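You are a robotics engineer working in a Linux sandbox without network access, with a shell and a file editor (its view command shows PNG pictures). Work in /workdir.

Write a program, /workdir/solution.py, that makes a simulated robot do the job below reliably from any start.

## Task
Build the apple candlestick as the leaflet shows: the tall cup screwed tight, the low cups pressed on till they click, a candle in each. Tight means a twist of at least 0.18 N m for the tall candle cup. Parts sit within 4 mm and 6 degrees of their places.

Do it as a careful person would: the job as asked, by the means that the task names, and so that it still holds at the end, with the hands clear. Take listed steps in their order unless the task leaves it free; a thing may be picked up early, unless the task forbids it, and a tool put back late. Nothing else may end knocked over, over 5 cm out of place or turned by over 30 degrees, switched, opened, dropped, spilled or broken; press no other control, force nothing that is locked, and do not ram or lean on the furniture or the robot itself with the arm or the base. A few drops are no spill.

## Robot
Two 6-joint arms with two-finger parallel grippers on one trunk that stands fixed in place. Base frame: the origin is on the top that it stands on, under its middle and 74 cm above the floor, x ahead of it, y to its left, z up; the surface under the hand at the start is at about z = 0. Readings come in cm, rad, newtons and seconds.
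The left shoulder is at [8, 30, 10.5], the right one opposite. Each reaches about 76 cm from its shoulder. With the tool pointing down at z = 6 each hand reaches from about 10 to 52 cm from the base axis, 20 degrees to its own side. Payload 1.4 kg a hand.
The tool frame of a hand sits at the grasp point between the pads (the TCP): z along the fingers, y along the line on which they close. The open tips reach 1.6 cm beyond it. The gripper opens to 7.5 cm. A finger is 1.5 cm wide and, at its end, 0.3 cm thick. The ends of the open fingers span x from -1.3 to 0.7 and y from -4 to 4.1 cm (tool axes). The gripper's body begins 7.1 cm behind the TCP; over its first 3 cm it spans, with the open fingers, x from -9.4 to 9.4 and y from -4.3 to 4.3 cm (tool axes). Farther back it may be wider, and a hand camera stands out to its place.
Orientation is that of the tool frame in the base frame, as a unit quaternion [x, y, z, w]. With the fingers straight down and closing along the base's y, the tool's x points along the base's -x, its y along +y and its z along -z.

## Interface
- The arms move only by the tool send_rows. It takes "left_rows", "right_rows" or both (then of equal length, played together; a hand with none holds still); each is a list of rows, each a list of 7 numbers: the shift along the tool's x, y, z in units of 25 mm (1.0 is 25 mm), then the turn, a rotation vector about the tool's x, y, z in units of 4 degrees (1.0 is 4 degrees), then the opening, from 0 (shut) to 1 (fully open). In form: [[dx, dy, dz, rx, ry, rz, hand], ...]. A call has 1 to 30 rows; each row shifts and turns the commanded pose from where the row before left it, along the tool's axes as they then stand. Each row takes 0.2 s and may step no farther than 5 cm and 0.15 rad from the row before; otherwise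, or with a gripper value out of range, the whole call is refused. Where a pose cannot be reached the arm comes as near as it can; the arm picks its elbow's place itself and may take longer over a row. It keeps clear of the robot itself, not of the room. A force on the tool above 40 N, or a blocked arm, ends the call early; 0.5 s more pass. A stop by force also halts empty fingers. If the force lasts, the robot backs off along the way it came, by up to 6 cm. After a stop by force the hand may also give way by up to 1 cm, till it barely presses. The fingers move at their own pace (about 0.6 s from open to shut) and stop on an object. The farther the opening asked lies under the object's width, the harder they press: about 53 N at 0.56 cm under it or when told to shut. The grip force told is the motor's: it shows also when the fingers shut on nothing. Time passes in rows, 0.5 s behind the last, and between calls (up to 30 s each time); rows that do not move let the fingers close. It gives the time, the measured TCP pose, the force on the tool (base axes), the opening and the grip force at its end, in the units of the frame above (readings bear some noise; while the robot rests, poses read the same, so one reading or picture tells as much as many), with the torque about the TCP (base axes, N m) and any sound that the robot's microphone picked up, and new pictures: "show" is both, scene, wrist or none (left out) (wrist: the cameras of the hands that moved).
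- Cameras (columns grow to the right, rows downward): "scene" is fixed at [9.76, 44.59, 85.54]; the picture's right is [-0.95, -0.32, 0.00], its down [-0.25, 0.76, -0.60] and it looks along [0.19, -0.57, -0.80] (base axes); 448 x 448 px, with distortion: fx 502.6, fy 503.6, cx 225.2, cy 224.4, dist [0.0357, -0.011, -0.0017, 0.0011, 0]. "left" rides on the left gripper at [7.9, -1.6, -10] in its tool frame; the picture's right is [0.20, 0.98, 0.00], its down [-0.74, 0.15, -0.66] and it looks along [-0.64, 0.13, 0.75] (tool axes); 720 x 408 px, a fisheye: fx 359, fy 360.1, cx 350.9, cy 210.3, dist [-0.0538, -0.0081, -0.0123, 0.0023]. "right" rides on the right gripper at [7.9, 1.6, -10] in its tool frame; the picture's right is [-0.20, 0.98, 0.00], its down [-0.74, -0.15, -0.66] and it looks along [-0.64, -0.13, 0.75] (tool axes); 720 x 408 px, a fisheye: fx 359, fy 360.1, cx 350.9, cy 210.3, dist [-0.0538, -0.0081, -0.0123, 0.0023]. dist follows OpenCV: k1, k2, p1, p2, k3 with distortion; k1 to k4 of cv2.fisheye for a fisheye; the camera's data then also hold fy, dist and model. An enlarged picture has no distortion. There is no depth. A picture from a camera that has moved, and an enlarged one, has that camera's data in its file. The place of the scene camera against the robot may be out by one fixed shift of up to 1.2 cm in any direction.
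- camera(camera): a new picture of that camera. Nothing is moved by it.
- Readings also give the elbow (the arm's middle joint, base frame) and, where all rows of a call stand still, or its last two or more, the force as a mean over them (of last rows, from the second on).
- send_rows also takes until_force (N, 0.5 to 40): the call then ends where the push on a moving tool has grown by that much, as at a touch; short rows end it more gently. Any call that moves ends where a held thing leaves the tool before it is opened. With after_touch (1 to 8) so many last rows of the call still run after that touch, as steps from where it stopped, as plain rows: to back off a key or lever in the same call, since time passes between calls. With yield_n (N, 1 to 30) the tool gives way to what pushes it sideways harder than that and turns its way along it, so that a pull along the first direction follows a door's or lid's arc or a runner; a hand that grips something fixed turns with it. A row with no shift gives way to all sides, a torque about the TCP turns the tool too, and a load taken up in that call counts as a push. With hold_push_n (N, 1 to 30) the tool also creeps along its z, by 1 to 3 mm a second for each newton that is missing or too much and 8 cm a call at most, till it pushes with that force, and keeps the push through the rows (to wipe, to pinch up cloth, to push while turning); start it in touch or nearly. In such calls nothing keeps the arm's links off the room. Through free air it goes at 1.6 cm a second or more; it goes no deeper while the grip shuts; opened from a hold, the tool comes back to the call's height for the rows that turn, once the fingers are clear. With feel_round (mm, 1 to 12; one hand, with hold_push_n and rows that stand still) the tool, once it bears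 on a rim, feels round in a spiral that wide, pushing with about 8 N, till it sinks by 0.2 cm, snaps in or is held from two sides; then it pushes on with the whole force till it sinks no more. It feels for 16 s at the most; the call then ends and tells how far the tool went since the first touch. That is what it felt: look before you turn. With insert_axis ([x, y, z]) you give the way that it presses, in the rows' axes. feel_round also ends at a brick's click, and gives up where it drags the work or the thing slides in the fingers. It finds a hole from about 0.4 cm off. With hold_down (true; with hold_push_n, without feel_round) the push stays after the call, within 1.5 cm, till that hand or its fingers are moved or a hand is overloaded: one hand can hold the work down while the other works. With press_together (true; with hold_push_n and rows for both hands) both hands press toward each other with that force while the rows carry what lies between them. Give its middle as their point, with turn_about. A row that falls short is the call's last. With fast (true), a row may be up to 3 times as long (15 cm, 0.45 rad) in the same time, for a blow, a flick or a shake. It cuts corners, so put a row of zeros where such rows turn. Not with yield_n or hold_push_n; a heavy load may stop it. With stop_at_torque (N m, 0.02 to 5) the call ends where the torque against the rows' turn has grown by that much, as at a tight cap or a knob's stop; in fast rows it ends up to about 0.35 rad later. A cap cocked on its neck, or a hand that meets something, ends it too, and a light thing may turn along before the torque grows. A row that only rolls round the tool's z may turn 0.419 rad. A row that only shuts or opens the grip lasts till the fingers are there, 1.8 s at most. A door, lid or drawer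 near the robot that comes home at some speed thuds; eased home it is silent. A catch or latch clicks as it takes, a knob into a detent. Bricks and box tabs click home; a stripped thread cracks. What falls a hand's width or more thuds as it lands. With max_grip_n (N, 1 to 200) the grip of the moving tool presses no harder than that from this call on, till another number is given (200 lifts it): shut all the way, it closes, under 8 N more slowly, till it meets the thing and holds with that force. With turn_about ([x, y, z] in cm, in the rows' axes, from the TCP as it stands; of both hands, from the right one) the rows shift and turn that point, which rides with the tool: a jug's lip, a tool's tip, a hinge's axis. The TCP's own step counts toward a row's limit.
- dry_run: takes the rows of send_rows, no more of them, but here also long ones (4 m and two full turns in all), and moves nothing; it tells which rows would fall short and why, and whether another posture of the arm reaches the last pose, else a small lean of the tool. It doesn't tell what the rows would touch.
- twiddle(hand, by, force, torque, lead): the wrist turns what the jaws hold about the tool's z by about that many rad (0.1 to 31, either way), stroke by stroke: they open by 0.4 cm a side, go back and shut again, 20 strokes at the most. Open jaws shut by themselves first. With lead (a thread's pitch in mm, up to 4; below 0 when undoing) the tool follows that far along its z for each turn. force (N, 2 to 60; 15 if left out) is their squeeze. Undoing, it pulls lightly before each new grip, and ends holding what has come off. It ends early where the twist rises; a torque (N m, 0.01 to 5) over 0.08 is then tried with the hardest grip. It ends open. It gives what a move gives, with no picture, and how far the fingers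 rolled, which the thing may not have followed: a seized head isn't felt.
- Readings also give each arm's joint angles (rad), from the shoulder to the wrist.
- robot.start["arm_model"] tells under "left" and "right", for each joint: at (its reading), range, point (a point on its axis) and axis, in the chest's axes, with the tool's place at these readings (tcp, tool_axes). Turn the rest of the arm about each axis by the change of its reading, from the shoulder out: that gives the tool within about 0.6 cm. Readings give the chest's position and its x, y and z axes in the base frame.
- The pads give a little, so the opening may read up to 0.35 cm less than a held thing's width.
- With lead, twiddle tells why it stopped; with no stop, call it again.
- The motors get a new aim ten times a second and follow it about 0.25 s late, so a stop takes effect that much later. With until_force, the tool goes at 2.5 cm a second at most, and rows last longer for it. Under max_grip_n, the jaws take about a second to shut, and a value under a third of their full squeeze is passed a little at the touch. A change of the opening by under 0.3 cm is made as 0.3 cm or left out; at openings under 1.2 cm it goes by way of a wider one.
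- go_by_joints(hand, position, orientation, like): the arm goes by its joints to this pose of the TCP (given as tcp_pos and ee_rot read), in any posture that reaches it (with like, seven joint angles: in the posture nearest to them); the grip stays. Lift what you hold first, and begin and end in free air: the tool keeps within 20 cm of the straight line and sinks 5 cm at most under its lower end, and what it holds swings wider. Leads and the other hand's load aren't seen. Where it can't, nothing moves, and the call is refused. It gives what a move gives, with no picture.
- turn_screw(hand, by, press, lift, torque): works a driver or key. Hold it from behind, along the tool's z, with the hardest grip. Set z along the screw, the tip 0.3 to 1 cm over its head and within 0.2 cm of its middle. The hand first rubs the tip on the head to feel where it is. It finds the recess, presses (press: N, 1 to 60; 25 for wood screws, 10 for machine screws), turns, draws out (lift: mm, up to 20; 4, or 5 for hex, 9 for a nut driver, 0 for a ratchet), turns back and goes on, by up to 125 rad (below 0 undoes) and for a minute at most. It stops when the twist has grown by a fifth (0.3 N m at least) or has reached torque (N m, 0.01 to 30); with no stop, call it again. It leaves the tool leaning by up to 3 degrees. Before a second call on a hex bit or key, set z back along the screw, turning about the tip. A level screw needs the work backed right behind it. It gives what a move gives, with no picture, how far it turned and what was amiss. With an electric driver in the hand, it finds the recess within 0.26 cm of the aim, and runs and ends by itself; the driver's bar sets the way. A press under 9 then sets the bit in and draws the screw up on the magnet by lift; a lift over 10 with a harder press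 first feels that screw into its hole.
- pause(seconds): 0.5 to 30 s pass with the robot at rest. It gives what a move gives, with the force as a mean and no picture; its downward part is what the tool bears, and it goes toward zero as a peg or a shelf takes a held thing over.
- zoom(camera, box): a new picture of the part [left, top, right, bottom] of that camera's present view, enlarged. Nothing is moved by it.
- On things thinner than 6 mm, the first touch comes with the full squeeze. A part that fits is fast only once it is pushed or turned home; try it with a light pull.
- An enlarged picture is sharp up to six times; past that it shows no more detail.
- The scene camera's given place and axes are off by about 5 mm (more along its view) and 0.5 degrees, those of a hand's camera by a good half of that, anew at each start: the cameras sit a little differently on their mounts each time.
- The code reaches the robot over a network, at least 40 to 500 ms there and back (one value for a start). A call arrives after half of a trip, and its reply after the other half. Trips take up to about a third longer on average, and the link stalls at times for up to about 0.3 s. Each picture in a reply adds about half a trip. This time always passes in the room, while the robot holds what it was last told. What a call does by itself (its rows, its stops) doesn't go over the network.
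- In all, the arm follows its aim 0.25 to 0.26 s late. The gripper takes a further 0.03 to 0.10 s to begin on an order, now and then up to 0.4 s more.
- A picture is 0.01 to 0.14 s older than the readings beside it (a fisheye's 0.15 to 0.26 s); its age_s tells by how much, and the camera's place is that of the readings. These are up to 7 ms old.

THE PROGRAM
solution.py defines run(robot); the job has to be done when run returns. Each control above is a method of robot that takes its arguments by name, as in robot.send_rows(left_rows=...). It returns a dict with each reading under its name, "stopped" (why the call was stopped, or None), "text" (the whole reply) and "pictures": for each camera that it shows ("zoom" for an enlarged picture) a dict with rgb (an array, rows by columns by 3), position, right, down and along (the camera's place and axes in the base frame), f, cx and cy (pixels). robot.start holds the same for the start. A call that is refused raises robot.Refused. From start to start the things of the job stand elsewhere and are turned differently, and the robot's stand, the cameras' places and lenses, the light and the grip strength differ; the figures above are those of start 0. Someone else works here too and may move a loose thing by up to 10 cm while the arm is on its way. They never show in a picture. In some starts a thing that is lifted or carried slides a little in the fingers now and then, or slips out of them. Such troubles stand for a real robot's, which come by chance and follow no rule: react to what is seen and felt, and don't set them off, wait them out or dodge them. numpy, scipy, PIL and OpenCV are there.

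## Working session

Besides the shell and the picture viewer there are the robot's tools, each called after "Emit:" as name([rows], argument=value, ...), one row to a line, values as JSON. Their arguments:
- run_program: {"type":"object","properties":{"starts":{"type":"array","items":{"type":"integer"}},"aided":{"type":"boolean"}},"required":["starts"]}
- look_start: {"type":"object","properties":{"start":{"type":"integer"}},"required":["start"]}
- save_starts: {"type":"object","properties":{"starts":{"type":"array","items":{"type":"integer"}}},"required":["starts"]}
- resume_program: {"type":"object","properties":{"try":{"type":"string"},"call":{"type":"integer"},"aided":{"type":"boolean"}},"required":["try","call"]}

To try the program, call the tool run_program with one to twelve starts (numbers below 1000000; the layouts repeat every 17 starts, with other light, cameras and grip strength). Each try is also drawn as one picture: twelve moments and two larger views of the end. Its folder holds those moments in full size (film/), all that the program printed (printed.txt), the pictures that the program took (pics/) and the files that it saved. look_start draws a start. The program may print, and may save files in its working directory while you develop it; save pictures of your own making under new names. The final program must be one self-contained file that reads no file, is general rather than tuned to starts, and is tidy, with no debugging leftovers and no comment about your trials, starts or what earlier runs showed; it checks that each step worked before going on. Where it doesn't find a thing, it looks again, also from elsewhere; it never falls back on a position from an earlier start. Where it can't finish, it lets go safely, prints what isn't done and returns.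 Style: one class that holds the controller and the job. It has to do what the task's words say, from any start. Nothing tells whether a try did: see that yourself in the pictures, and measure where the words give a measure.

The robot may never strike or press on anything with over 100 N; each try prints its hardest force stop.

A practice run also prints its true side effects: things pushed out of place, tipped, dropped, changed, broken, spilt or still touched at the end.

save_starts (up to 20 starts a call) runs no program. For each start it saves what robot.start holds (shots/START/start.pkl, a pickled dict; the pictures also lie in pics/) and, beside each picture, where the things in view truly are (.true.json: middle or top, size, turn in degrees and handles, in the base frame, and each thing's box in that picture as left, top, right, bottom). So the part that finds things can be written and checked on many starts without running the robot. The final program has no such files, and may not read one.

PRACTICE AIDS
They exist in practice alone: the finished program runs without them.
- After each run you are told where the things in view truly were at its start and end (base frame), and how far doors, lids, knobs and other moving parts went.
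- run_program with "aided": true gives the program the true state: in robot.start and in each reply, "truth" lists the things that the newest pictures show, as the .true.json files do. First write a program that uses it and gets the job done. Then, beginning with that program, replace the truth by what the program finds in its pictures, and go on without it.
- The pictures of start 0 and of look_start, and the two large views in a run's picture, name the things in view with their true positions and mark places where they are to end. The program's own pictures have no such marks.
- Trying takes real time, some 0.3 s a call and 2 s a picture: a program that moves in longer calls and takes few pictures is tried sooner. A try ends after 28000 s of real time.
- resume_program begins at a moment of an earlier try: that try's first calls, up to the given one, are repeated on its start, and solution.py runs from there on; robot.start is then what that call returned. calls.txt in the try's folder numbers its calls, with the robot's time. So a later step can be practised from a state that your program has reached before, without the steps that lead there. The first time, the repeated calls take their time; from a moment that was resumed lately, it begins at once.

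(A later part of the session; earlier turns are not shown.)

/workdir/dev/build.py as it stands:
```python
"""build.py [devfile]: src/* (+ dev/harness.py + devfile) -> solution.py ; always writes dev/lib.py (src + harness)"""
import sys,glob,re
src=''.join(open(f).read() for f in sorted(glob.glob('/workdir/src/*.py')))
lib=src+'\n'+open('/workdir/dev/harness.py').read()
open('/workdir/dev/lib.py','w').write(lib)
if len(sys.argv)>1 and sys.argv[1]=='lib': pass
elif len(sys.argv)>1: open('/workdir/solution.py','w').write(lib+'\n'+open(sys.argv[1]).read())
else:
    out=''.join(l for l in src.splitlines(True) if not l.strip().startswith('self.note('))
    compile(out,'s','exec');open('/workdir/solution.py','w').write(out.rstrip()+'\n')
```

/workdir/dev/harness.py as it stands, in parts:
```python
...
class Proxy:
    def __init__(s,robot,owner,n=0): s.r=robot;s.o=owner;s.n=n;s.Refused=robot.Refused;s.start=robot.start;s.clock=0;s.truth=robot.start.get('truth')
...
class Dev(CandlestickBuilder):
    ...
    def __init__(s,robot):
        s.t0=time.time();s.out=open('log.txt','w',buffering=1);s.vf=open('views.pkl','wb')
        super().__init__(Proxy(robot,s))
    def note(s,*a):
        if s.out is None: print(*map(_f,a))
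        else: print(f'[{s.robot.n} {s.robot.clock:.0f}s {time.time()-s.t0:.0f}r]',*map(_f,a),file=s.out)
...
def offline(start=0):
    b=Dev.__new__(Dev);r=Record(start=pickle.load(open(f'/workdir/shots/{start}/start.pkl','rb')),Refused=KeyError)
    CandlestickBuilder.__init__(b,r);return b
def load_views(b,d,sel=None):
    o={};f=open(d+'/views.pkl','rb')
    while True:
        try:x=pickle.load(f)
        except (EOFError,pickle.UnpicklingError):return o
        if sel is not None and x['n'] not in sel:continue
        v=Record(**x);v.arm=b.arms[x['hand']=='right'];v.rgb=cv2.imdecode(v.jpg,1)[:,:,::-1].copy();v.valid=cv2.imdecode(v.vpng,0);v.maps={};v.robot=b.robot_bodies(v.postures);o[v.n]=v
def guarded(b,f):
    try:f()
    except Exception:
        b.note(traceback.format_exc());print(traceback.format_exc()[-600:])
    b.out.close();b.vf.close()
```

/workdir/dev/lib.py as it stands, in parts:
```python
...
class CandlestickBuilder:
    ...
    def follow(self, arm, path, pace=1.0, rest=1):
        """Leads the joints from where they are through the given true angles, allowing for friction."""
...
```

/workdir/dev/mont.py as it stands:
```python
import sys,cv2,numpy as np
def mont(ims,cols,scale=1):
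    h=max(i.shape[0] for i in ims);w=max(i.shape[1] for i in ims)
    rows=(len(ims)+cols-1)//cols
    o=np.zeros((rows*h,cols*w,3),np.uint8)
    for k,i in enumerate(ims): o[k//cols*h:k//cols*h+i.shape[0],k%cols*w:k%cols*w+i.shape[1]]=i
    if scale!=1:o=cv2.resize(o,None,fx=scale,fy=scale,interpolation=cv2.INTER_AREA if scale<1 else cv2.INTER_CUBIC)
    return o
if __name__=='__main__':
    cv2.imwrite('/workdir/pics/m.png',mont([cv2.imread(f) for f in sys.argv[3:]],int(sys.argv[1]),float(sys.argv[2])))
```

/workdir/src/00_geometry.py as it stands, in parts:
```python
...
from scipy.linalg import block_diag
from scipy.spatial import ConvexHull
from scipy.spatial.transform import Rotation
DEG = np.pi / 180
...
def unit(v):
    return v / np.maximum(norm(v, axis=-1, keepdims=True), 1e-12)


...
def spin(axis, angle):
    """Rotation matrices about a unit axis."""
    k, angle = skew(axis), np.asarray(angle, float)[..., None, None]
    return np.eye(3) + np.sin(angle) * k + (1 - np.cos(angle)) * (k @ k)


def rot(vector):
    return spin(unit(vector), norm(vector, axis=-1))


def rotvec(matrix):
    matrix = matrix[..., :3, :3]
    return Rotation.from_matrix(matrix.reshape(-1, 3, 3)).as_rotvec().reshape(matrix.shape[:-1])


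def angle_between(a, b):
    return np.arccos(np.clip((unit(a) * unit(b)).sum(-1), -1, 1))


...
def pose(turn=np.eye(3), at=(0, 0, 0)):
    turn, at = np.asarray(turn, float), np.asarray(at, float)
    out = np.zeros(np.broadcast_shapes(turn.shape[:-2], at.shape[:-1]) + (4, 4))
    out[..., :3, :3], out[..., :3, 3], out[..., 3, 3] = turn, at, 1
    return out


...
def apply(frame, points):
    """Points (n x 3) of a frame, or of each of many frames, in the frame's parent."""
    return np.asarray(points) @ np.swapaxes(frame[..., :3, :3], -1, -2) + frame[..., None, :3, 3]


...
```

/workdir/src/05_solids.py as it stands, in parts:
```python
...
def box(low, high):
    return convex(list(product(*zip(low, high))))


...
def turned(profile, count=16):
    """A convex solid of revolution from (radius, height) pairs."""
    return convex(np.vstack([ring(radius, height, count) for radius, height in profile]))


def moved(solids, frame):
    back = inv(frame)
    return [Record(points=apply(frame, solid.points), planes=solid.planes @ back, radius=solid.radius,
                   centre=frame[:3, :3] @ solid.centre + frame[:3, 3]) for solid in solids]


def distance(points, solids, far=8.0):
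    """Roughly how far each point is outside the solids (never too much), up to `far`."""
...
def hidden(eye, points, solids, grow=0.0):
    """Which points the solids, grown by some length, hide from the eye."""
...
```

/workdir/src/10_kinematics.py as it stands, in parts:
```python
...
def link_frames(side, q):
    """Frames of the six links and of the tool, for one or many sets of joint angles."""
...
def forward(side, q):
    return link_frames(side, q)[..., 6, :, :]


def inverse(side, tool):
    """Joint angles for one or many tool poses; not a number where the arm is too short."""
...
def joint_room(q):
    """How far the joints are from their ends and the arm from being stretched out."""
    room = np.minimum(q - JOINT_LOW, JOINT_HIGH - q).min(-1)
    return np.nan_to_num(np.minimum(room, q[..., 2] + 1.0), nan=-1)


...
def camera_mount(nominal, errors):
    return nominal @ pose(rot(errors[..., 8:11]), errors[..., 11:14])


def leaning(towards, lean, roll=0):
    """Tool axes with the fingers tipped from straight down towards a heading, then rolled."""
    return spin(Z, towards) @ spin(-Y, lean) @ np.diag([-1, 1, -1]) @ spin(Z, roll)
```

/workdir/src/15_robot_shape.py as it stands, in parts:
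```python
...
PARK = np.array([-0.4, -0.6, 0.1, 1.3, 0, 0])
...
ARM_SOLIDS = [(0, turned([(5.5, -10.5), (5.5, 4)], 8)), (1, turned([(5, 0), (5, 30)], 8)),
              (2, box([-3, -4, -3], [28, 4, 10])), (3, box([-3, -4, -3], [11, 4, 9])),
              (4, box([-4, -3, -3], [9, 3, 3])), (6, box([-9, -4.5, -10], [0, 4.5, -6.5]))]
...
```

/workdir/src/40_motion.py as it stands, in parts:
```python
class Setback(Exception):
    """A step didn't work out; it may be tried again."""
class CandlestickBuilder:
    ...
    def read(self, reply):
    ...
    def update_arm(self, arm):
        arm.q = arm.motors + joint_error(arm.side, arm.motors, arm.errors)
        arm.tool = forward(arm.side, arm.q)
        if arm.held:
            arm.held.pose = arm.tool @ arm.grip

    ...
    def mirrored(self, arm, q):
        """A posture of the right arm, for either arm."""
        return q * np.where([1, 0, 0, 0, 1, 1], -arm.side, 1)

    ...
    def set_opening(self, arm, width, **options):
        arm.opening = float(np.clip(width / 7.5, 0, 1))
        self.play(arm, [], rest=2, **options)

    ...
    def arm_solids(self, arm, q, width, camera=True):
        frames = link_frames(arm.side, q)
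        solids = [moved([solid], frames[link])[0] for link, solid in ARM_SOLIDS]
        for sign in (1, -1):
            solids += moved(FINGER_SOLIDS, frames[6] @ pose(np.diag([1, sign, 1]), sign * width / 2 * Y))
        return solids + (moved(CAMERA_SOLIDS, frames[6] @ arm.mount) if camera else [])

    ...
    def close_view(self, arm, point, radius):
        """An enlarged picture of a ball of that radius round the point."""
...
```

```bash
cd /workdir
cat > /tmp/a.py <<'E'
import sys;sys.path.insert(0,'/workdir/dev')
from lib import *
from mont import mont
b=offline(5);d='runs/007_start5'
for a,e in zip(b.arms,pickle.load(open(d+'/err.pkl','rb'))):a.errors=e
V=load_views(b,d,range(63,200))
def lab(v):
    a=v.rgb[::-1,::-1,::-1].copy();cv2.putText(a,str(v.n),(10,60),0,2,(255,0,255),4);return a[:720,:720]
cv2.imwrite('pics/m.png',mont([lab(v) for v in V.values() if v.hand=='left'][:11],4,0.5))
E
python3 /tmp/a.py
```

```text
(no output)
```

View /workdir/pics/m.png

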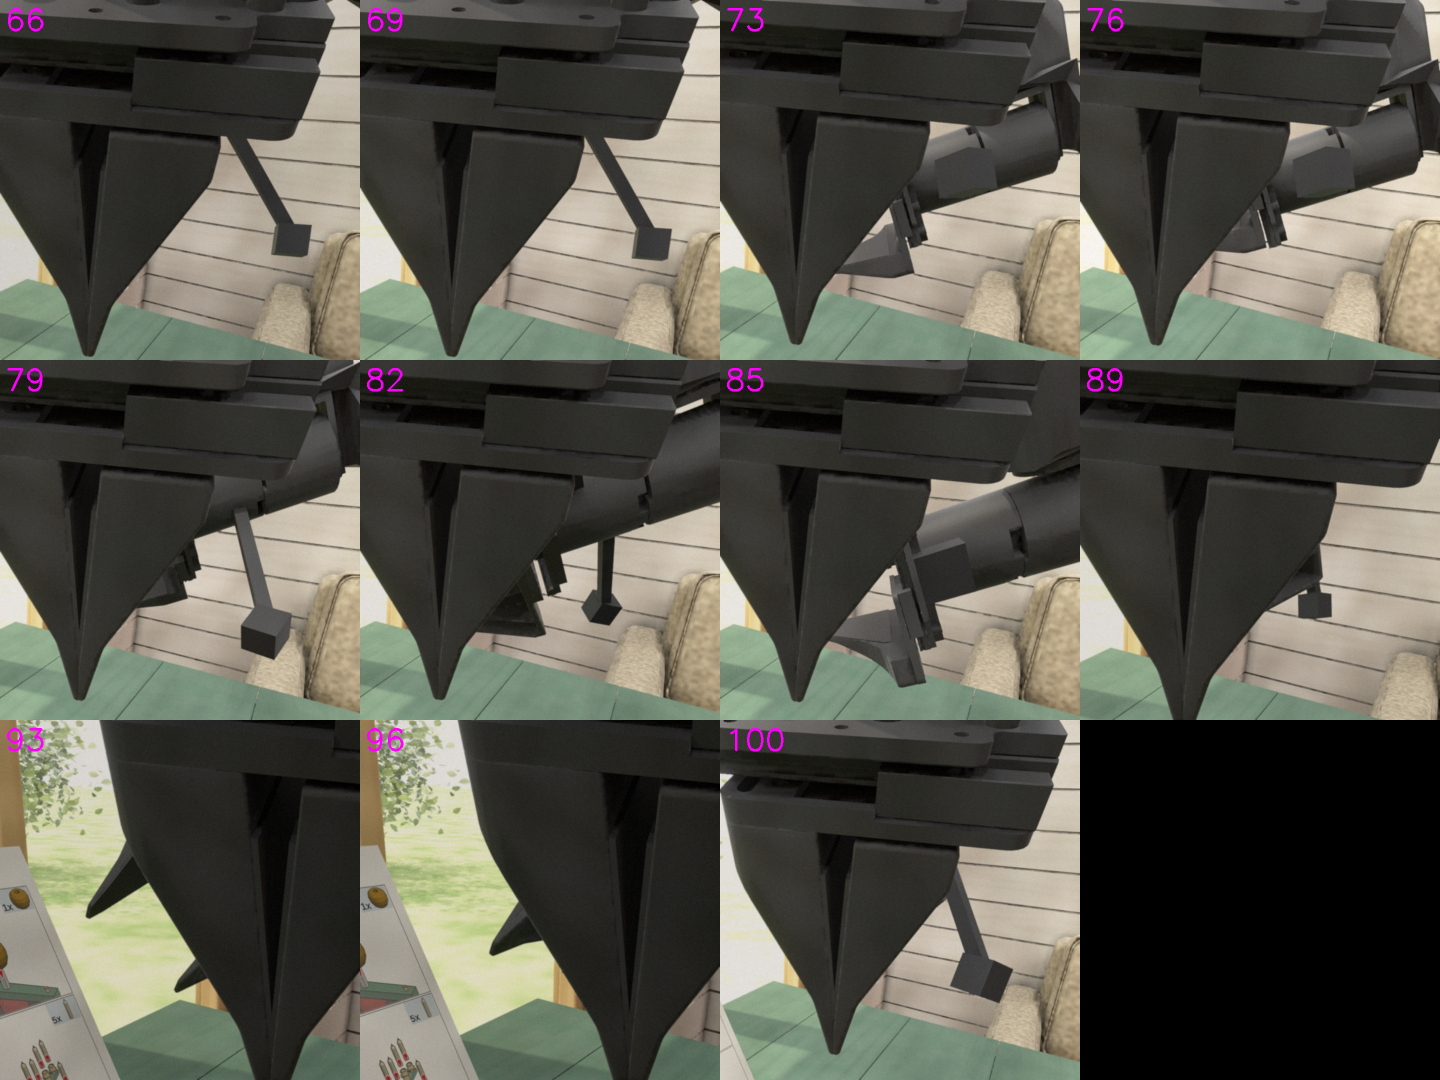

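```bash
cd /workdir; cat >> src/15_robot_shape.py <<'E'
def balls(link, start, end, radius, count):
    return [(link, *point, radius) for point in np.linspace(start, end, count)]


ARM_BALLS = np.array(balls(1, [0,0,8],[0,0,26.4],6,4)+balls(2,[3,0,6],[24.5,0,6],5.5,6)+balls(3,[0,0,0],[7.4,0,6],5.5,3)+balls(4,[-1,0,0],[7,0,0],4,4)
   +balls(6,[-2,-3.5,-7],[-2,3.5,-7],2.5,4)+balls(6,[-7,-3.5,-7],[-7,3.5,-7],2.5,4))
CAMERA_BALLS = np.array([[0,0,-1.5,2.8]])
FINGER_BALLS = np.array([b[1:] for b in balls(6,[-.3,.2,.8],[-1,.5,-2],1.2,3)+balls(6,[-1,1,-4],[-5,1,-6],2,3)])


E
cat > src/60_planning.py <<'E'
    # ------------------------------------------------------------ keeping clear

    def obstacles(self, arm, ignore=(), partner=True):
        """What the arm has to keep clear of, with or without the other arm."""
        other = self.other(arm)
        solids = self.furniture + (self.arm_solids(other, other.q, other.width) if partner else [])
        for part in self.parts:
            if part.pose is not None and not any(part is each for each in (arm.held, *ignore)):
                solids = solids + moved(part.shape.solids, part.pose)
        return solids

    def hand_balls(self, arm, width, load=None):
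        """Balls round the fingers, the camera and a load, in the tool's frame."""
        finger = FINGER_BALLS + [0, width / 2, 0, 0]
        camera = np.c_[apply(arm.mount, CAMERA_BALLS[:, :3]), CAMERA_BALLS[:, 3]]
        return np.vstack([finger, finger * [1, -1, 1, 1], camera] + ([] if load is None else [load]))

    def load_balls(self, part, grip):
        return None if part is None else np.c_[apply(grip, part.shape.skin), np.zeros(len(part.shape.skin))]

    def clearance(self, arm, q, solids, width=None, load=None):
        """For each posture, the least gap between the arm and the solids or its own upper arm."""
        frames = link_frames(arm.side, np.reshape(q, (-1, 6)))
        hand = self.hand_balls(arm, arm.width if width is None else width, load)
        links = ARM_BALLS[:, 0].astype(int)
        centres = np.concatenate([apply(frames[:, links], ARM_BALLS[:, None, 1:4])[:, :, 0],
                                  apply(frames[:, 6], hand[:, :3])], 1)
        radii = np.r_[ARM_BALLS[:, 4], hand[:, 3]]
        gap = (distance(centres, solids) - radii).min(1)
        outer = np.r_[links >= 4, np.ones(len(hand), bool)]
        for link, solid in ARM_SOLIDS:
            if link < 2:
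                local = apply(inv(frames[:, link]), centres[:, outer])
                gap = np.minimum(gap, (distance(local, [solid]) - radii[outer]).min(1) - 0.7)
        return gap

    def reachable(self, arm, q, room=0.04):
        return joint_room(q - arm.errors[:6]) > room

    def route(self, arm, goal):
        """A short way through joint space that keeps clear of everything, or None."""
        solids, load = self.obstacles(arm), self.load_balls(arm.held, arm.grip)
        ends, weight = np.array([arm.q, goal]), np.array([35, 35, 30, 18, 15, 10])
        end_gaps = self.clearance(arm, ends, solids, load=load)

        def free(q, want):
            away = norm((q[:, None] - ends) * weight, axis=2)
            need = np.minimum(want, (np.minimum(end_gaps, 0.6) - 0.15 + 0.12 * away).min(1))
            return self.clearance(arm, q, solids, load=load) > need

        for count, spread, want in ((0, 0, 2.0), (120, 0.3, 2.0), (300, 0.5, 1.3), (500, 0.7, 0.8)):
            share = np.clip(self.random.uniform(-0.3, 1.3, (count, 1)), 0, 1)
            nodes = ends[0] + share * (ends[1] - ends[0])
            nodes += (self.mirrored(arm, PARK) - nodes) * self.random.uniform(0, 1.4 * spread, (count, 1))
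            nodes += self.random.normal(0, spread, (count, 6)) * self.random.uniform(0.1, 1, (count, 1))
            nodes = np.vstack([ends, nodes[self.reachable(arm, nodes)]])
            nodes = nodes[free(nodes, want + 0.3)]
            length = norm((nodes[:, None] - nodes) * weight, axis=2) + 1e-3
            checked = set()
            for _ in range(250):
                before = dijkstra(length, indices=1, return_predecessors=True)[1]
                if before[0] < 0:
                    break
                way = [0]
                while way[-1] != 1:
                    way.append(before[way[-1]])
                for a, b in set(zip(way, way[1:])) - checked:
                    if free(np.linspace(nodes[a], nodes[b], int(length[a, b]) + 3), want).all():
                        checked.add((a, b))
                    else:
                        length[a, b] = length[b, a] = 0
                if checked >= set(zip(way, way[1:])):
                    return nodes[way[1:]]
        return None

    def travel(self, arm, goal, rest=2):
        path = self.route(arm, goal)
        if path is None:
            raise Setback(f"no clear way for the {arm.name} arm")
        self.follow(arm, path, pace=0.8 if arm.held else 1.0, rest=rest)

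    def park(self, arm):
        if abs(arm.q - self.mirrored(arm, PARK)).max() > 0.05:
            self.travel(arm, self.mirrored(arm, PARK), rest=0)

    def line(self, arm, start, end):
        """Postures along the straight way between two tool poses."""
        turn = rotvec(inv(start) @ end)
        share = np.linspace(0, 1, int(norm(end[:3, 3] - start[:3, 3]) / 0.7 + norm(turn) / 0.05) + 2)[1:, None]
        return inverse(arm.side, pose(start[:3, :3] @ rot(share * turn), start[:3, 3] + share * (end - start)[:3, 3]))

    def glide(self, arm, end, pace=0.35, rest=1):
        path = self.line(arm, arm.tool, end)
        if not self.reachable(arm, path, -0.015).all():
            raise Setback(f"the {arm.name} arm can't go straight there")
        self.follow(arm, path, pace, rest)

    def list_lookouts(self, arm):
        """Many postures of the arm, each with its camera's pose, to choose views from."""
        q = self.mirrored(arm, self.random.uniform([-1.0, -1.3, -0.85, -0.5, -1.4, -1.95],
                                                   [2.2, 1.2, 1.3, 1.55, 1.4, 1.95], (300000, 6)))
        q = q[self.reachable(arm, q, 0.06)]
        tools = np.concatenate([forward(arm.side, chunk) for chunk in np.array_split(q, 30)])
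        keep = (tools[:, 2, 3] > 4) & (tools[:, 2, 3] < 45) & (tools[:, 0, 3] > 2)
        arm.lookouts = q[keep], tools[keep] @ camera_mount(arm.mount, arm.errors)

    def viewpoint(self, arm, targets, dislike, ignore=(), extra=()):
        """The best clear posture from which the arm's camera sees all target points, with its cost.

        dislike(directions, distances) rates lines of sight, given from the targets to the camera.
        """
        q, cameras = arm.lookouts
        offset = cameras[:, :3, 3] - targets.mean(0)
        ray = -np.einsum("ni,nij->nj", unit(offset), cameras[:, :3, :3])
        usable = np.flatnonzero((ray[:, 2] > 0.84) & (ray[:, 1] > -0.40) & (ray[:, 1] < 0.05))
        cost = dislike(unit(offset[usable]), norm(offset[usable], axis=1)) + 0.1 * norm(q[usable] - arm.q, axis=1)
        solids, screens = self.obstacles(arm) + list(extra), self.obstacles(arm, ignore)
        load = self.load_balls(arm.held, arm.grip)
        for batch in np.array_split(np.argsort(cost)[:1200], 12):
            if not len(batch):
                break
            for k in batch[self.clearance(arm, q[usable[batch]], solids, load=load) > 2.3]:
                own = self.arm_solids(arm, q[usable[k]], arm.width, camera=False)
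                eye = cameras[usable[k], :3, 3]
                if not (hidden(eye, targets, own, 0.5).any() or hidden(eye, targets, screens).any()):
                    return q[usable[k]], cost[k]
        return None, np.inf

E
sed -i 's/^from scipy.spatial import ConvexHull/from scipy.sparse.csgraph import dijkstra\nfrom scipy.spatial import ConvexHull/' src/00_geometry.py
cat > dev/t2.py <<'E'
def run(robot):
    b=Dev(robot);b.robot.n=62
    def job():
        L,R=b.arms
        for a,e in zip(b.arms,pickle.load(open('/workdir/runs/007_start6/err.pkl','rb'))):a.errors=e;b.update_arm(a);b.list_lookouts(a);a.opening=0
        b.furniture=[box([-30,-80,-9],[90,80,0]),box([52,-20,0],[75,35,27])]+moved([turned([(8,0),(8,60)])],pose(at=[-3,0,0]))
        import json
        th=json.load(open('/workdir/shots/6/pics/000_scene.true.json'))['things']
        for t in th:
            s=np.array(t['size'])/2
            if 'foot' in t['name']:sol=[turned([(7,-7.9),(7,-6)]),turned([(1,-7),(1,7.9)])]
            elif 'board' in t['name']:sol=[box(-s,s*[1,1,-.2])]
            else:sol=[box(-s,s)]
            b.parts.append(Record(kind=t['name'],pose=pose(spin(Z,t['yaw']*DEG),t['centre']),shape=Record(solids=sol)))
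        def see(a,p,rad,az,el,ign,tag,dist=20):
            p=np.array(p,float);d=spin(Z,az*DEG)@spin(-Y,el*DEG)@X
            q,c=b.viewpoint(a,p+np.r_[np.eye(3),-np.eye(3)[:2]]*rad*0.5,lambda D,n:3*angle_between(D,d)+4*abs(D[:,2]-d[2])+abs(n-dist)/15,[b.parts[i] for i in ign]+[b.parts[-1]])
            if q is None:return b.note('no view',tag)
            try:b.travel(a,q,rest=3)
            except Setback as e:return b.note(e)
            v=b.close_view(a,p,rad);b.note(tag,c,v.pose[:3,3]-p)
        P=[p.pose[:3,3] for p in b.parts]
        for az,el in((180,0),(135,0),(90,30),(135,80)):see(L,P[0]+[0,0,6.5],2.5,az,el,[0],'tip')
        see(L,P[0]-[0,0,6],8,150,15,[0],'foot',25)
        for az,el in((180,15),(90,85)):see(L,P[4]+[0,3,0],5.5,az,el,[4],'arm')
        see(L,P[2],11,150,70,[2],'long',30)
        for az,el in((90,20),(0,80),(-90,20)):see(L,P[3],3.5,az,el,[3],'yellow')
        see(L,P[1],3.5,-30,15,[1],'red');b.park(L)
        for az in(180,-90,90):see(R,P[10],3.3,az,15,[10],'tall')
        for az,el in((180,20),(-90,20),(-135,80)):see(R,P[13],3,az,el,[13],'low107')
        for az,el in((0,20),(90,20),(0,80)):see(R,P[14],3,az,el,[14],'low54')
        see(R,P[11],3,180,10,[11],'low');see(R,P[7],6,-110,10,[7],'candle');see(R,P[7],4,-110,80,[7],'candle')
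        b.park(R)
        for hd,ln,rl,g,az,el in [(0,45,0,7.5,90,0),(0,45,0,0,90,0),(20,65,90,7.5,110,0),(20,65,-90,7.5,110,0),(20,65,-90,2.5,110,0),(20,65,-90,0,110,0),(80,85,0,7.5,80,0),(20,55,-45,7.5,90,20)]:
            b.set_opening(R,g)
            try:
                q=inverse(-1,pose(leaning(hd*DEG,ln*DEG,rl*DEG),[38,-16,24]))
                if b.clearance(R,q,b.obstacles(R))[0]<2:b.park(L)
                b.travel(R,q)
                p=apply(R.tool,[[-1,0,-5]])[0];d=spin(Z,az*DEG)@spin(-Y,el*DEG)@X;u=np.cross(d,Z)
                ob=b.obstacles;b.obstacles=lambda a,ig=None:ob(a) if ig is None else []
                q,c=b.viewpoint(L,p+7*np.array([u,-u,Z,-Z,0*Z]),lambda D,n:4*angle_between(D,d)+abs(n-32)/10);del b.obstacles
                b.travel(L,q,rest=3);b.close_view(L,p,10);b.note('grip',c)
            except Setback as e:b.note(e)
    guarded(b,job)
E
python3 dev/build.py dev/t2.py
```

```text
(no output)
```

Emit:
resume_program(try="007_start6", call=62)

```text
start 6: the program crashed; ended at 176 s after 0 calls; force stops 0; side effects: none; picture: runs/008_start6/film.png
truly, at the start (base frame, cm): candlestick foot middle [34.0, 6.5, 9.1], turned 85.0 degrees; red apple bead middle [14.7, 22.1, 2.3], turned -104.0 degrees; long candle arm middle [45.5, 29.7, 2.5], turned 89.0 degrees; yellow apple bead middle [27.9, 44.0, 2.7], turned -178.0 degrees; short candle arm middle [37.5, 27.0, 2.5], turned -90.0 degrees; short candle middle [38.5, -7.0, 6.2], turned -90.0 degrees; short candle middle [38.5, -12.5, 6.2], turned -90.0 degrees; short candle middle [38.5, -18.0, 6.2], turned -90.0 degrees; short candle middle [44.5, -9.7, 6.2], turned -90.0 degrees; short candle middle [44.5, -15.2, 6.2], turned -90.0 degrees; tall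 candle cup middle [31.6, -12.6, 2.9], turned -75.0 degrees; low candle cup middle [33.0, -4.5, 2.9], turned -90.0 degrees; low candle cup middle [44.7, -4.5, 2.9], turned -177.0 degrees; low candle cup middle [52.2, -17.4, 1.7], turned 2.0 degrees; low candle cup middle [25.1, -26.7, 1.8], turned 177.0 degrees; candlestick work board middle [36.0, 7.0, 1.5], turned -90.0 degrees
truly, at the end (base frame, cm): candlestick foot middle [34.0, 6.5, 9.1], turned 85.0 degrees; red apple bead middle [14.7, 22.1, 2.3], turned -104.0 degrees; long candle arm middle [45.5, 29.7, 2.5], turned 89.0 degrees; yellow apple bead middle [27.9, 44.0, 2.7], turned -178.0 degrees; short candle arm middle [37.5, 27.0, 2.5], turned -90.0 degrees; short candle middle [38.5, -7.0, 6.2], turned -90.0 degrees; short candle middle [38.5, -12.5, 6.2], turned -90.0 degrees; short candle middle [38.5, -18.0, 6.2], turned -90.0 degrees; short candle middle [44.5, -9.7, 6.2], turned -90.0 degrees; short candle middle [44.5, -15.2, 6.2], turned -90.0 degrees; tall candle cup middle [31.6, -12.6, 2.9], turned -75.0 degrees; low candle cup middle [33.0, -4.5, 2.9], turned -90.0 degrees; low candle cup middle [44.7, -4.5, 2.9], turned -177.0 degrees; low candle cup middle [52.2, -17.4, 1.7], turned 2.0 degrees; low candle cup middle [25.1, -26.7, 1.8], turned 177.0 degrees; candlestick work board middle [36.0, 7.0, 1.5], turned -90.0 degrees
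Traceback (most recent call last):
  File "solution.py", line 727, in run
    b=Dev(robot);b.robot.n=62
  File "solution.py", line 697, in __init__
    super().__init__(Proxy(robot,s))
    ~~~~~~~~~~~~~~~~^^^^^^^^^^^^^^^^
  File "solution.py", line 287, in __init__
    self.arms = [Record(name=name, side=side, mount=CAMERA_MOUNT[name], lens=robot.start["pictures"][name],
                                                                             ~~~~~~~~~~~~~~~~~~~~~~~^^^^^^
KeyError: 'left'
```

```bash
cd /workdir; d=$(ls -d runs/008*); cat $d/log.txt; cat > dev/show.py <<'E'
"""show.py dir cols scale [n...]: montage of logged views, turned upright"""
import sys;sys.path.insert(0,'/workdir/dev')
from lib import *
from mont import mont
def upright(v,a,size=720):
    up=v.pose[:3,:3].T@Z;ang=np.degrees(np.arctan2(up[0],-up[1]))
    M=cv2.getRotationMatrix2D((a.shape[1]/2,a.shape[0]/2),ang,size/max(a.shape[:2]));M[:,2]+=[size/2-a.shape[1]/2,size/2-a.shape[0]/2]
    a=cv2.warpAffine(a,M,(size,size));cv2.putText(a,f'{v.n}{v.hand[0]}',(10,50),0,1.6,(255,0,255),4);return a
if __name__=='__main__':
    b=offline();V=load_views(b,sys.argv[1],[int(x) for x in sys.argv[4:]] or None)
    cv2.imwrite('/workdir/pics/m.png',mont([upright(v,v.rgb[:,:,::-1].copy()) for v in V.values()],int(sys.argv[2]),float(sys.argv[3])))
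E
python3 dev/show.py $d 7 0.37
```

```text
Traceback (most recent call last):
  File "/workdir/dev/show.py", line 11, in <module>
    cv2.imwrite('/workdir/pics/m.png',mont([upright(v,v.rgb[:,:,::-1].copy()) for v in V.values()],int(sys.argv[2]),float(sys.argv[3])))
                                      ~~~~^^^^^^^^^^^^^^^^^^^^^^^^^^^^^^^^^^^^^^^^^^^^^^^^^^^^^^^^^^^^^^^^^^^^^^^^^^^^^^^^^^^^^^^^^^^^^
  File "/workdir/dev/mont.py", line 3, in mont
    h=max(i.shape[0] for i in ims);w=max(i.shape[1] for i in ims)
ValueError: max() iterable argument is empty
```

View /workdir/pics/m.png

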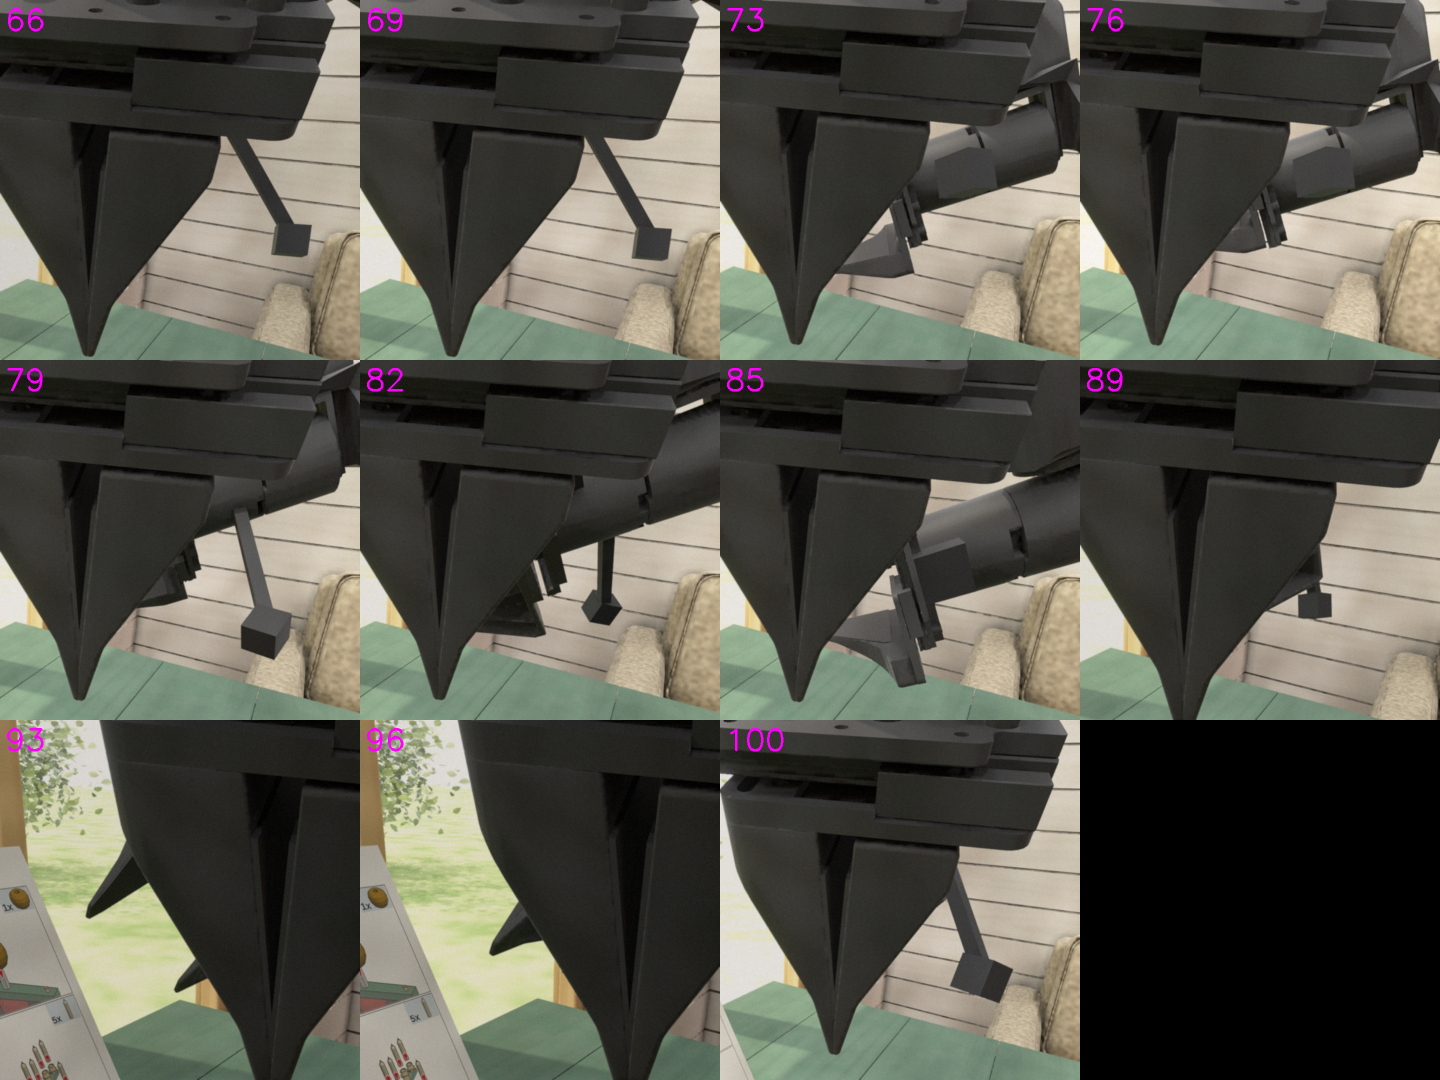

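```bash
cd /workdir
python3 - <<'E'
s=open('dev/harness.py').read()
s=s.replace("        super().__init__(Proxy(robot,s))","        if not {'left','right'}<=set(robot.start.get('pictures',{})): robot.start['pictures']=pickle.load(open('/workdir/shots/0/start.pkl','rb'))['pictures']\n        super().__init__(Proxy(robot,s))")
open('dev/harness.py','w').write(s)
E
python3 dev/build.py dev/t2.py
```

```text
(no output)
```

Emit:
resume_program(try="007_start6", call=62)

```text
start 6: the program ran to its end; ended at 189 s after 4 calls; force stops 0; side effects: none; picture: runs/009_start6/film.png
truly, at the start (base frame, cm): candlestick foot middle [34.0, 6.5, 9.1], turned 85.0 degrees; red apple bead middle [14.7, 22.1, 2.3], turned -104.0 degrees; long candle arm middle [45.5, 29.7, 2.5], turned 89.0 degrees; yellow apple bead middle [27.9, 44.0, 2.7], turned -178.0 degrees; short candle arm middle [37.5, 27.0, 2.5], turned -90.0 degrees; short candle middle [38.5, -7.0, 6.2], turned -90.0 degrees; short candle middle [38.5, -12.5, 6.2], turned -90.0 degrees; short candle middle [38.5, -18.0, 6.2], turned -90.0 degrees; short candle middle [44.5, -9.7, 6.2], turned -90.0 degrees; short candle middle [44.5, -15.2, 6.2], turned -90.0 degrees; tall candle cup middle [31.6, -12.6, 2.9], turned -75.0 degrees; low candle cup middle [33.0, -4.5, 2.9], turned -90.0 degrees; low candle cup middle [44.7, -4.5, 2.9], turned -177.0 degrees; low candle cup middle [52.2, -17.4, 1.7], turned 2.0 degrees; low candle cup middle [25.1, -26.7, 1.8], turned 177.0 degrees; candlestick work board middle [36.0, 7.0, 1.5], turned -90.0 degrees
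truly, at the end (base frame, cm): candlestick foot middle [34.0, 6.5, 9.1], turned 85.0 degrees; red apple bead middle [14.7, 22.1, 2.3], turned -104.0 degrees; long candle arm middle [45.5, 29.7, 2.5], turned 89.0 degrees; yellow apple bead middle [27.9, 44.0, 2.7], turned -178.0 degrees; short candle arm middle [37.5, 27.0, 2.5], turned -90.0 degrees; short candle middle [38.5, -7.0, 6.2], turned -90.0 degrees; short candle middle [38.5, -12.5, 6.2], turned -90.0 degrees; short candle middle [38.5, -18.0, 6.2], turned -90.0 degrees; short candle middle [44.5, -9.7, 6.2], turned -90.0 degrees; short candle middle [44.5, -15.2, 6.2], turned -90.0 degrees; tall candle cup middle [31.6, -12.6, 2.9], turned -75.0 degrees; low candle cup middle [33.0, -4.5, 2.9], turned -90.0 degrees; low candle cup middle [44.7, -4.5, 2.9], turned -177.0 degrees; low candle cup middle [52.2, -17.4, 1.7], turned 2.0 degrees; low candle cup middle [25.1, -26.7, 1.8], turned 177.0 degrees; candlestick work board middle [36.0, 7.0, 1.5], turned -90.0 degrees
ile "solution.py", line 722, in guarded
    try:f()
        ~^^
  File "solution.py", line 769, in job
    b.travel(L,q,rest=3);b.close_view(L,p,10);b.note('grip',c)
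    ~~~~~~~~^^^^^^^^^^^^
  File "solution.py", line 623, in travel
    path = self.route(arm, goal)
  File "solution.py", line 589, in route
    ends, weight = np.array([arm.q, goal]), np.array([35, 35, 30, 18, 15, 10])
                   ~~~~~~~~^^^^^^^^^^^^^^^
ValueError: setting an array element with a sequence. The requested array has an inhomogeneous shape after 1 dimensions. The detected shape was (2,) + inhomogeneous part.
```

```bash
cd /workdir; d=$(ls -d runs/009*); cat $d/log.txt; python3 dev/show.py $d 7 0.37
```

```text
[62 0s 1r] no view tip
[62 0s 1r] no view tip
[62 0s 2r] no view tip
[62 0s 2r] no view tip
[62 0s 2r] no view foot
[62 0s 2r] no view arm
[62 0s 2r] no view arm
[62 0s 2r] no view long
[62 0s 2r] no view yellow
[62 0s 2r] no view yellow
[62 0s 2r] no view yellow
[62 0s 2r] no view red
[62 0s 2r] no view tall
[62 0s 2r] no view tall
[62 0s 2r] no view tall
[62 0s 2r] no view low107
[62 0s 2r] no view low107
[62 0s 2r] no view low107
[62 0s 2r] no view low54
[62 0s 2r] no view low54
[62 0s 2r] no view low54
[62 0s 2r] no view low
[62 0s 2r] no view candle
[62 0s 2r] no view candle
[66 189s 10r] Traceback (most recent call last):
  File "solution.py", line 722, in guarded
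    try:f()
        ~^^
  File "solution.py", line 769, in job
    b.travel(L,q,rest=3);b.close_view(L,p,10);b.note('grip',c)
    ~~~~~~~~^^^^^^^^^^^^
  File "solution.py", line 623, in travel
    path = self.route(arm, goal)
  File "solution.py", line 589, in route
    ends, weight = np.array([arm.q, goal]), np.array([35, 35, 30, 18, 15, 10])
                   ~~~~~~~~^^^^^^^^^^^^^^^
ValueError: setting an array element with a sequence. The requested array has an inhomogeneous shape after 1 dimensions. The detected shape was (2,) + inhomogeneous part.
Traceback (most recent call last):
  File "/workdir/dev/show.py", line 11, in <module>
    cv2.imwrite('/workdir/pics/m.png',mont([upright(v,v.rgb[:,:,::-1].copy()) for v in V.values()],int(sys.argv[2]),float(sys.argv[3])))
                                      ~~~~^^^^^^^^^^^^^^^^^^^^^^^^^^^^^^^^^^^^^^^^^^^^^^^^^^^^^^^^^^^^^^^^^^^^^^^^^^^^^^^^^^^^^^^^^^^^^
  File "/workdir/dev/mont.py", line 3, in mont
    h=max(i.shape[0] for i in ims);w=max(i.shape[1] for i in ims)
ValueError: max() iterable argument is empty
```

```bash
cd /workdir; sed -i 's/far=8.0/far=10.0/' src/05_solids.py; python3 dev/build.py dev/t2.py
```

```text
(no output)
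```

Emit:
resume_program(try="007_start6", call=62)

```text
start 6: the program ran to its end; ended at 508 s after 104 calls; force stops 0; side effects: none; picture: runs/010_start6/film.png
truly, at the start (base frame, cm): candlestick foot middle [34.0, 6.5, 9.1], turned 85.0 degrees; red apple bead middle [14.7, 22.1, 2.3], turned -104.0 degrees; long candle arm middle [45.5, 29.7, 2.5], turned 89.0 degrees; yellow apple bead middle [27.9, 44.0, 2.7], turned -178.0 degrees; short candle arm middle [37.5, 27.0, 2.5], turned -90.0 degrees; short candle middle [38.5, -7.0, 6.2], turned -90.0 degrees; short candle middle [38.5, -12.5, 6.2], turned -90.0 degrees; short candle middle [38.5, -18.0, 6.2], turned -90.0 degrees; short candle middle [44.5, -9.7, 6.2], turned -90.0 degrees; short candle middle [44.5, -15.2, 6.2], turned -90.0 degrees; tall candle cup middle [31.6, -12.6, 2.9], turned -75.0 degrees; low candle cup middle [33.0, -4.5, 2.9], turned -90.0 degrees; low candle cup middle [44.7, -4.5, 2.9], turned -177.0 degrees; low candle cup middle [52.2, -17.4, 1.7], turned 2.0 degrees; low candle cup middle [25.1, -26.7, 1.8], turned 177.0 degrees; candlestick work board middle [36.0, 7.0, 1.5], turned -90.0 degrees
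truly, at the end (base frame, cm): candlestick foot middle [34.0, 6.5, 9.1], turned 85.0 degrees; red apple bead middle [14.7, 22.1, 2.3], turned -104.0 degrees; long candle arm middle [45.5, 29.7, 2.5], turned 89.0 degrees; yellow apple bead middle [27.9, 44.0, 2.7], turned -178.0 degrees; short candle arm middle [37.5, 27.0, 2.5], turned -90.0 degrees; short candle middle [38.5, -7.0, 6.2], turned -90.0 degrees; short candle middle [38.5, -12.5, 6.2], turned -90.0 degrees; short candle middle [38.5, -18.0, 6.2], turned -90.0 degrees; short candle middle [44.5, -9.7, 6.2], turned -90.0 degrees; short candle middle [44.5, -15.2, 6.2], turned -90.0 degrees; tall candle cup middle [31.6, -12.6, 2.9], turned -75.0 degrees; low candle cup middle [33.0, -4.5, 2.9], turned -90.0 degrees; low candle cup middle [44.7, -4.5, 2.9], turned -177.0 degrees; low candle cup middle [52.2, -17.4, 1.7], turned 2.0 degrees; low candle cup middle [25.1, -26.7, 1.8], turned 177.0 degrees; candlestick work board middle [36.0, 7.0, 1.5], turned -90.0 degrees
truly, parts that move: left sixth garden window turns from 0 (shut) to 70 (open) degrees: 0 at the start, 0 to 0 on the way, 0 at the end
```

```bash
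cd /workdir; d=$(ls -d runs/010*); cat $d/log.txt; python3 dev/show.py $d 7 0.37
```

```text
[66 188s 10r] tip 0.67 [-21.84   0.56   1.07]
[69 199s 18r] tip 0.49 [-13.43  14.61   0.58]
[72 207s 24r] tip 0.54 [ 0.04 15.88  8.58]
[75 215s 30r] tip 0.37 [-3.18  3.17 20.15]
[78 227s 40r] foot 0.77 [-22.16  10.56   8.51]
[80 234s 45r] arm 0.77 [-14.17   0.32   4.75]
[83 245s 54r] arm 0.47 [-0.92  2.62 20.87]
[86 257s 63r] long 0.59 [-10.15   5.17  32.48]
[89 267s 70r] yellow 1.60 [-1.65 17.08 11.19]
[92 275s 77r] yellow 0.48 [ 1.62  0.54 19.95]
[95 283s 84r] yellow 0.44 [  0.23 -21.1    7.84]
[97 289s 88r] red 3.59 [17.82  0.79 13.74]
[102 308s 101r] tall 0.60 [-23.36  -0.78   6.69]
[106 325s 113r] tall 0.88 [ -0.5  -24.64   6.56]
[110 340s 125r] tall 3.21 [-13.5   13.56   8.5 ]
[110 340s 125r] no view low107
[110 340s 125r] no view low107
[110 340s 125r] no view low107
[113 353s 135r] low54 2.06 [20.28 -3.56 13.09]
[116 364s 142r] low54 1.58 [-7.9  17.02  6.36]
[119 374s 149r] low54 0.53 [ 1.96  0.87 19.49]
[122 385s 157r] low 0.68 [-21.18   1.92   3.54]
[126 400s 168r] candle 0.83 [ -5.11 -18.91   2.96]
[128 407s 173r] candle 0.47 [-1.96 -3.78 22.4 ]
[135 432s 190r] grip 0.50
[139 438s 194r] grip 0.29
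[144 454s 206r] grip 0.33
[149 466s 215r] grip 0.25
[153 471s 219r] grip 0.25
[157 476s 224r] grip 0.26
[162 493s 235r] grip 0.52
[166 507s 245r] grip 0.62
```

View /workdir/pics/m.png

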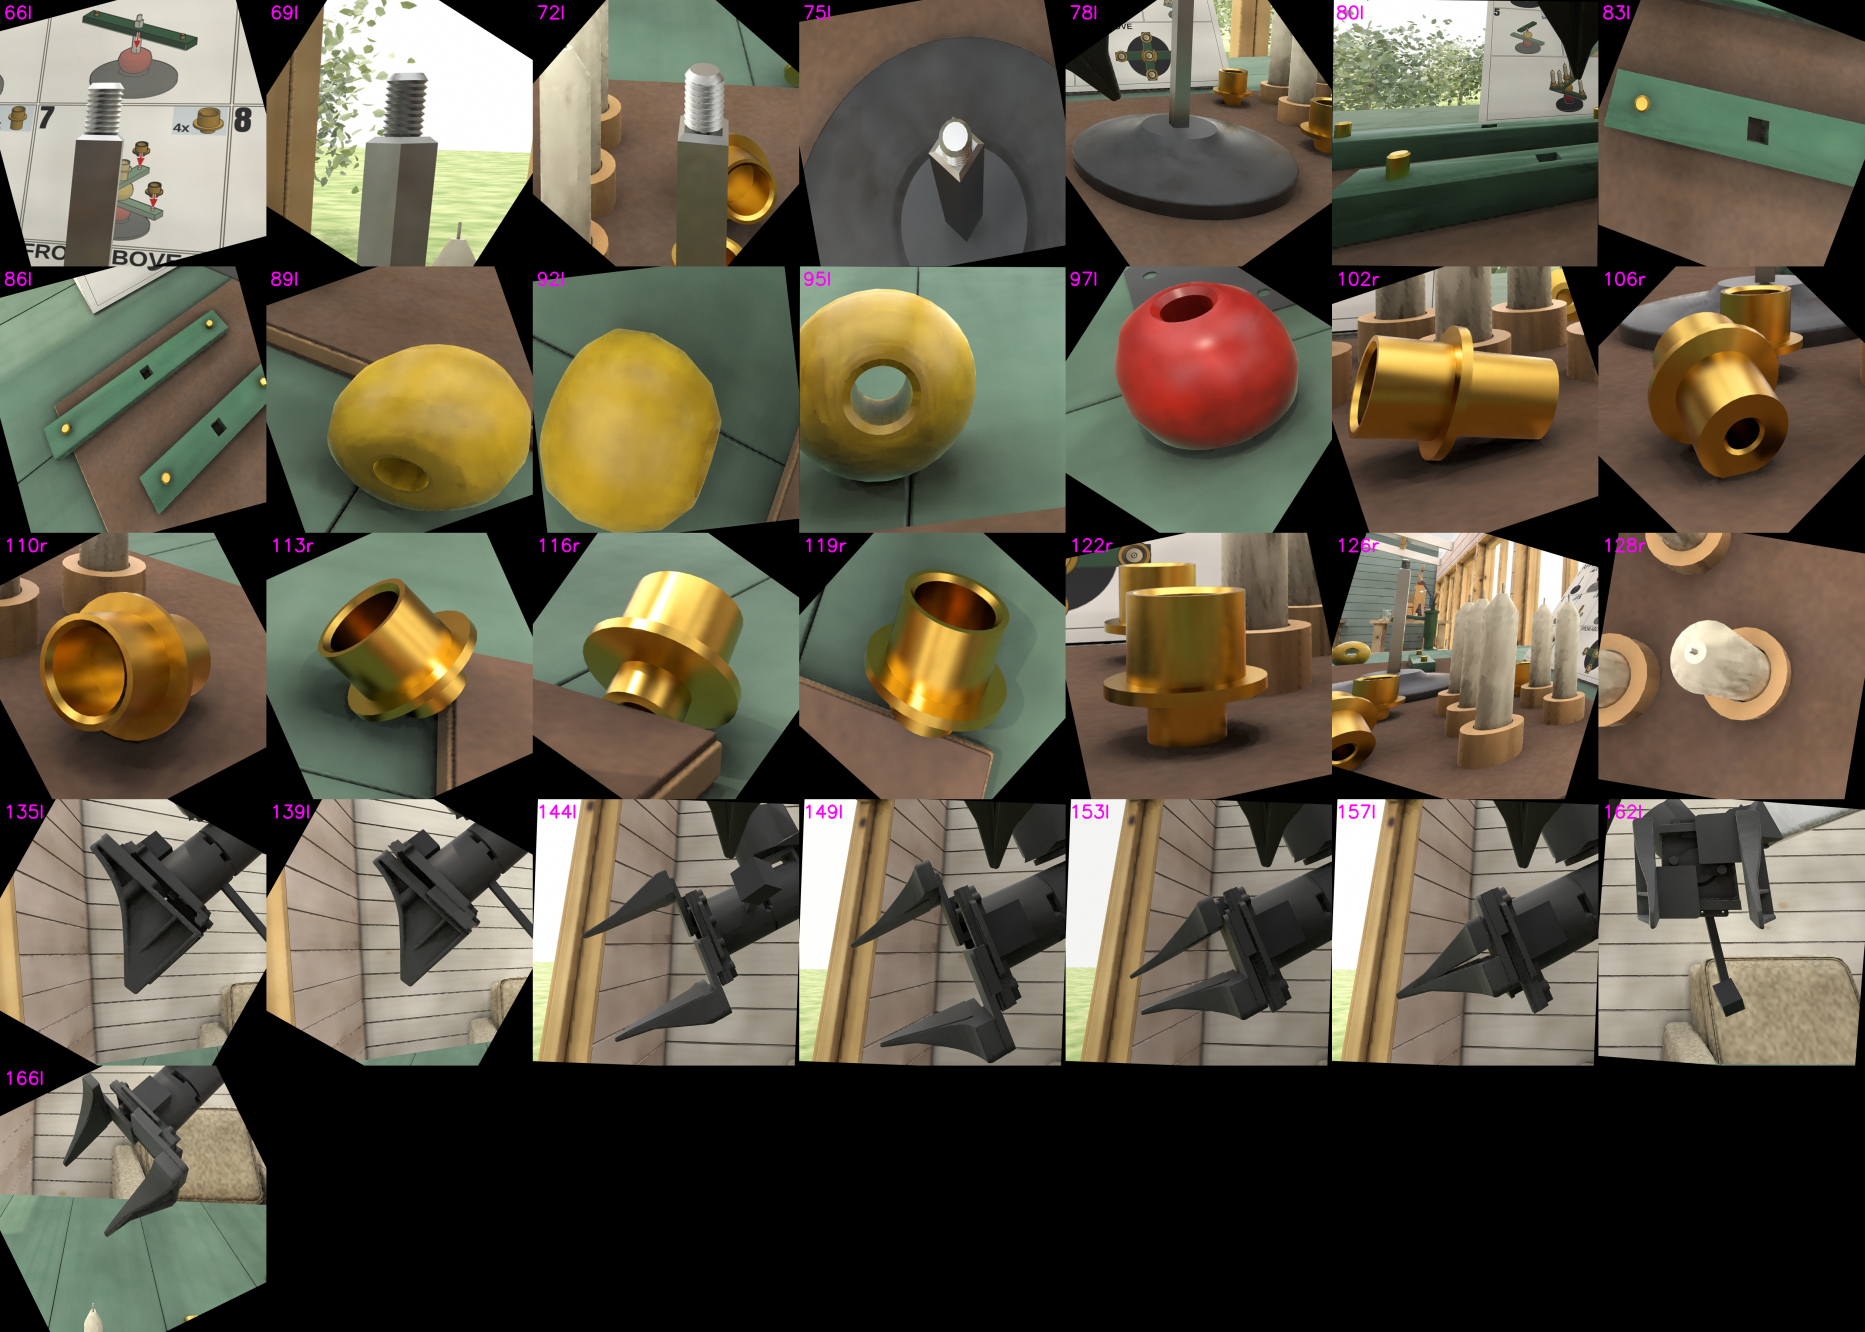

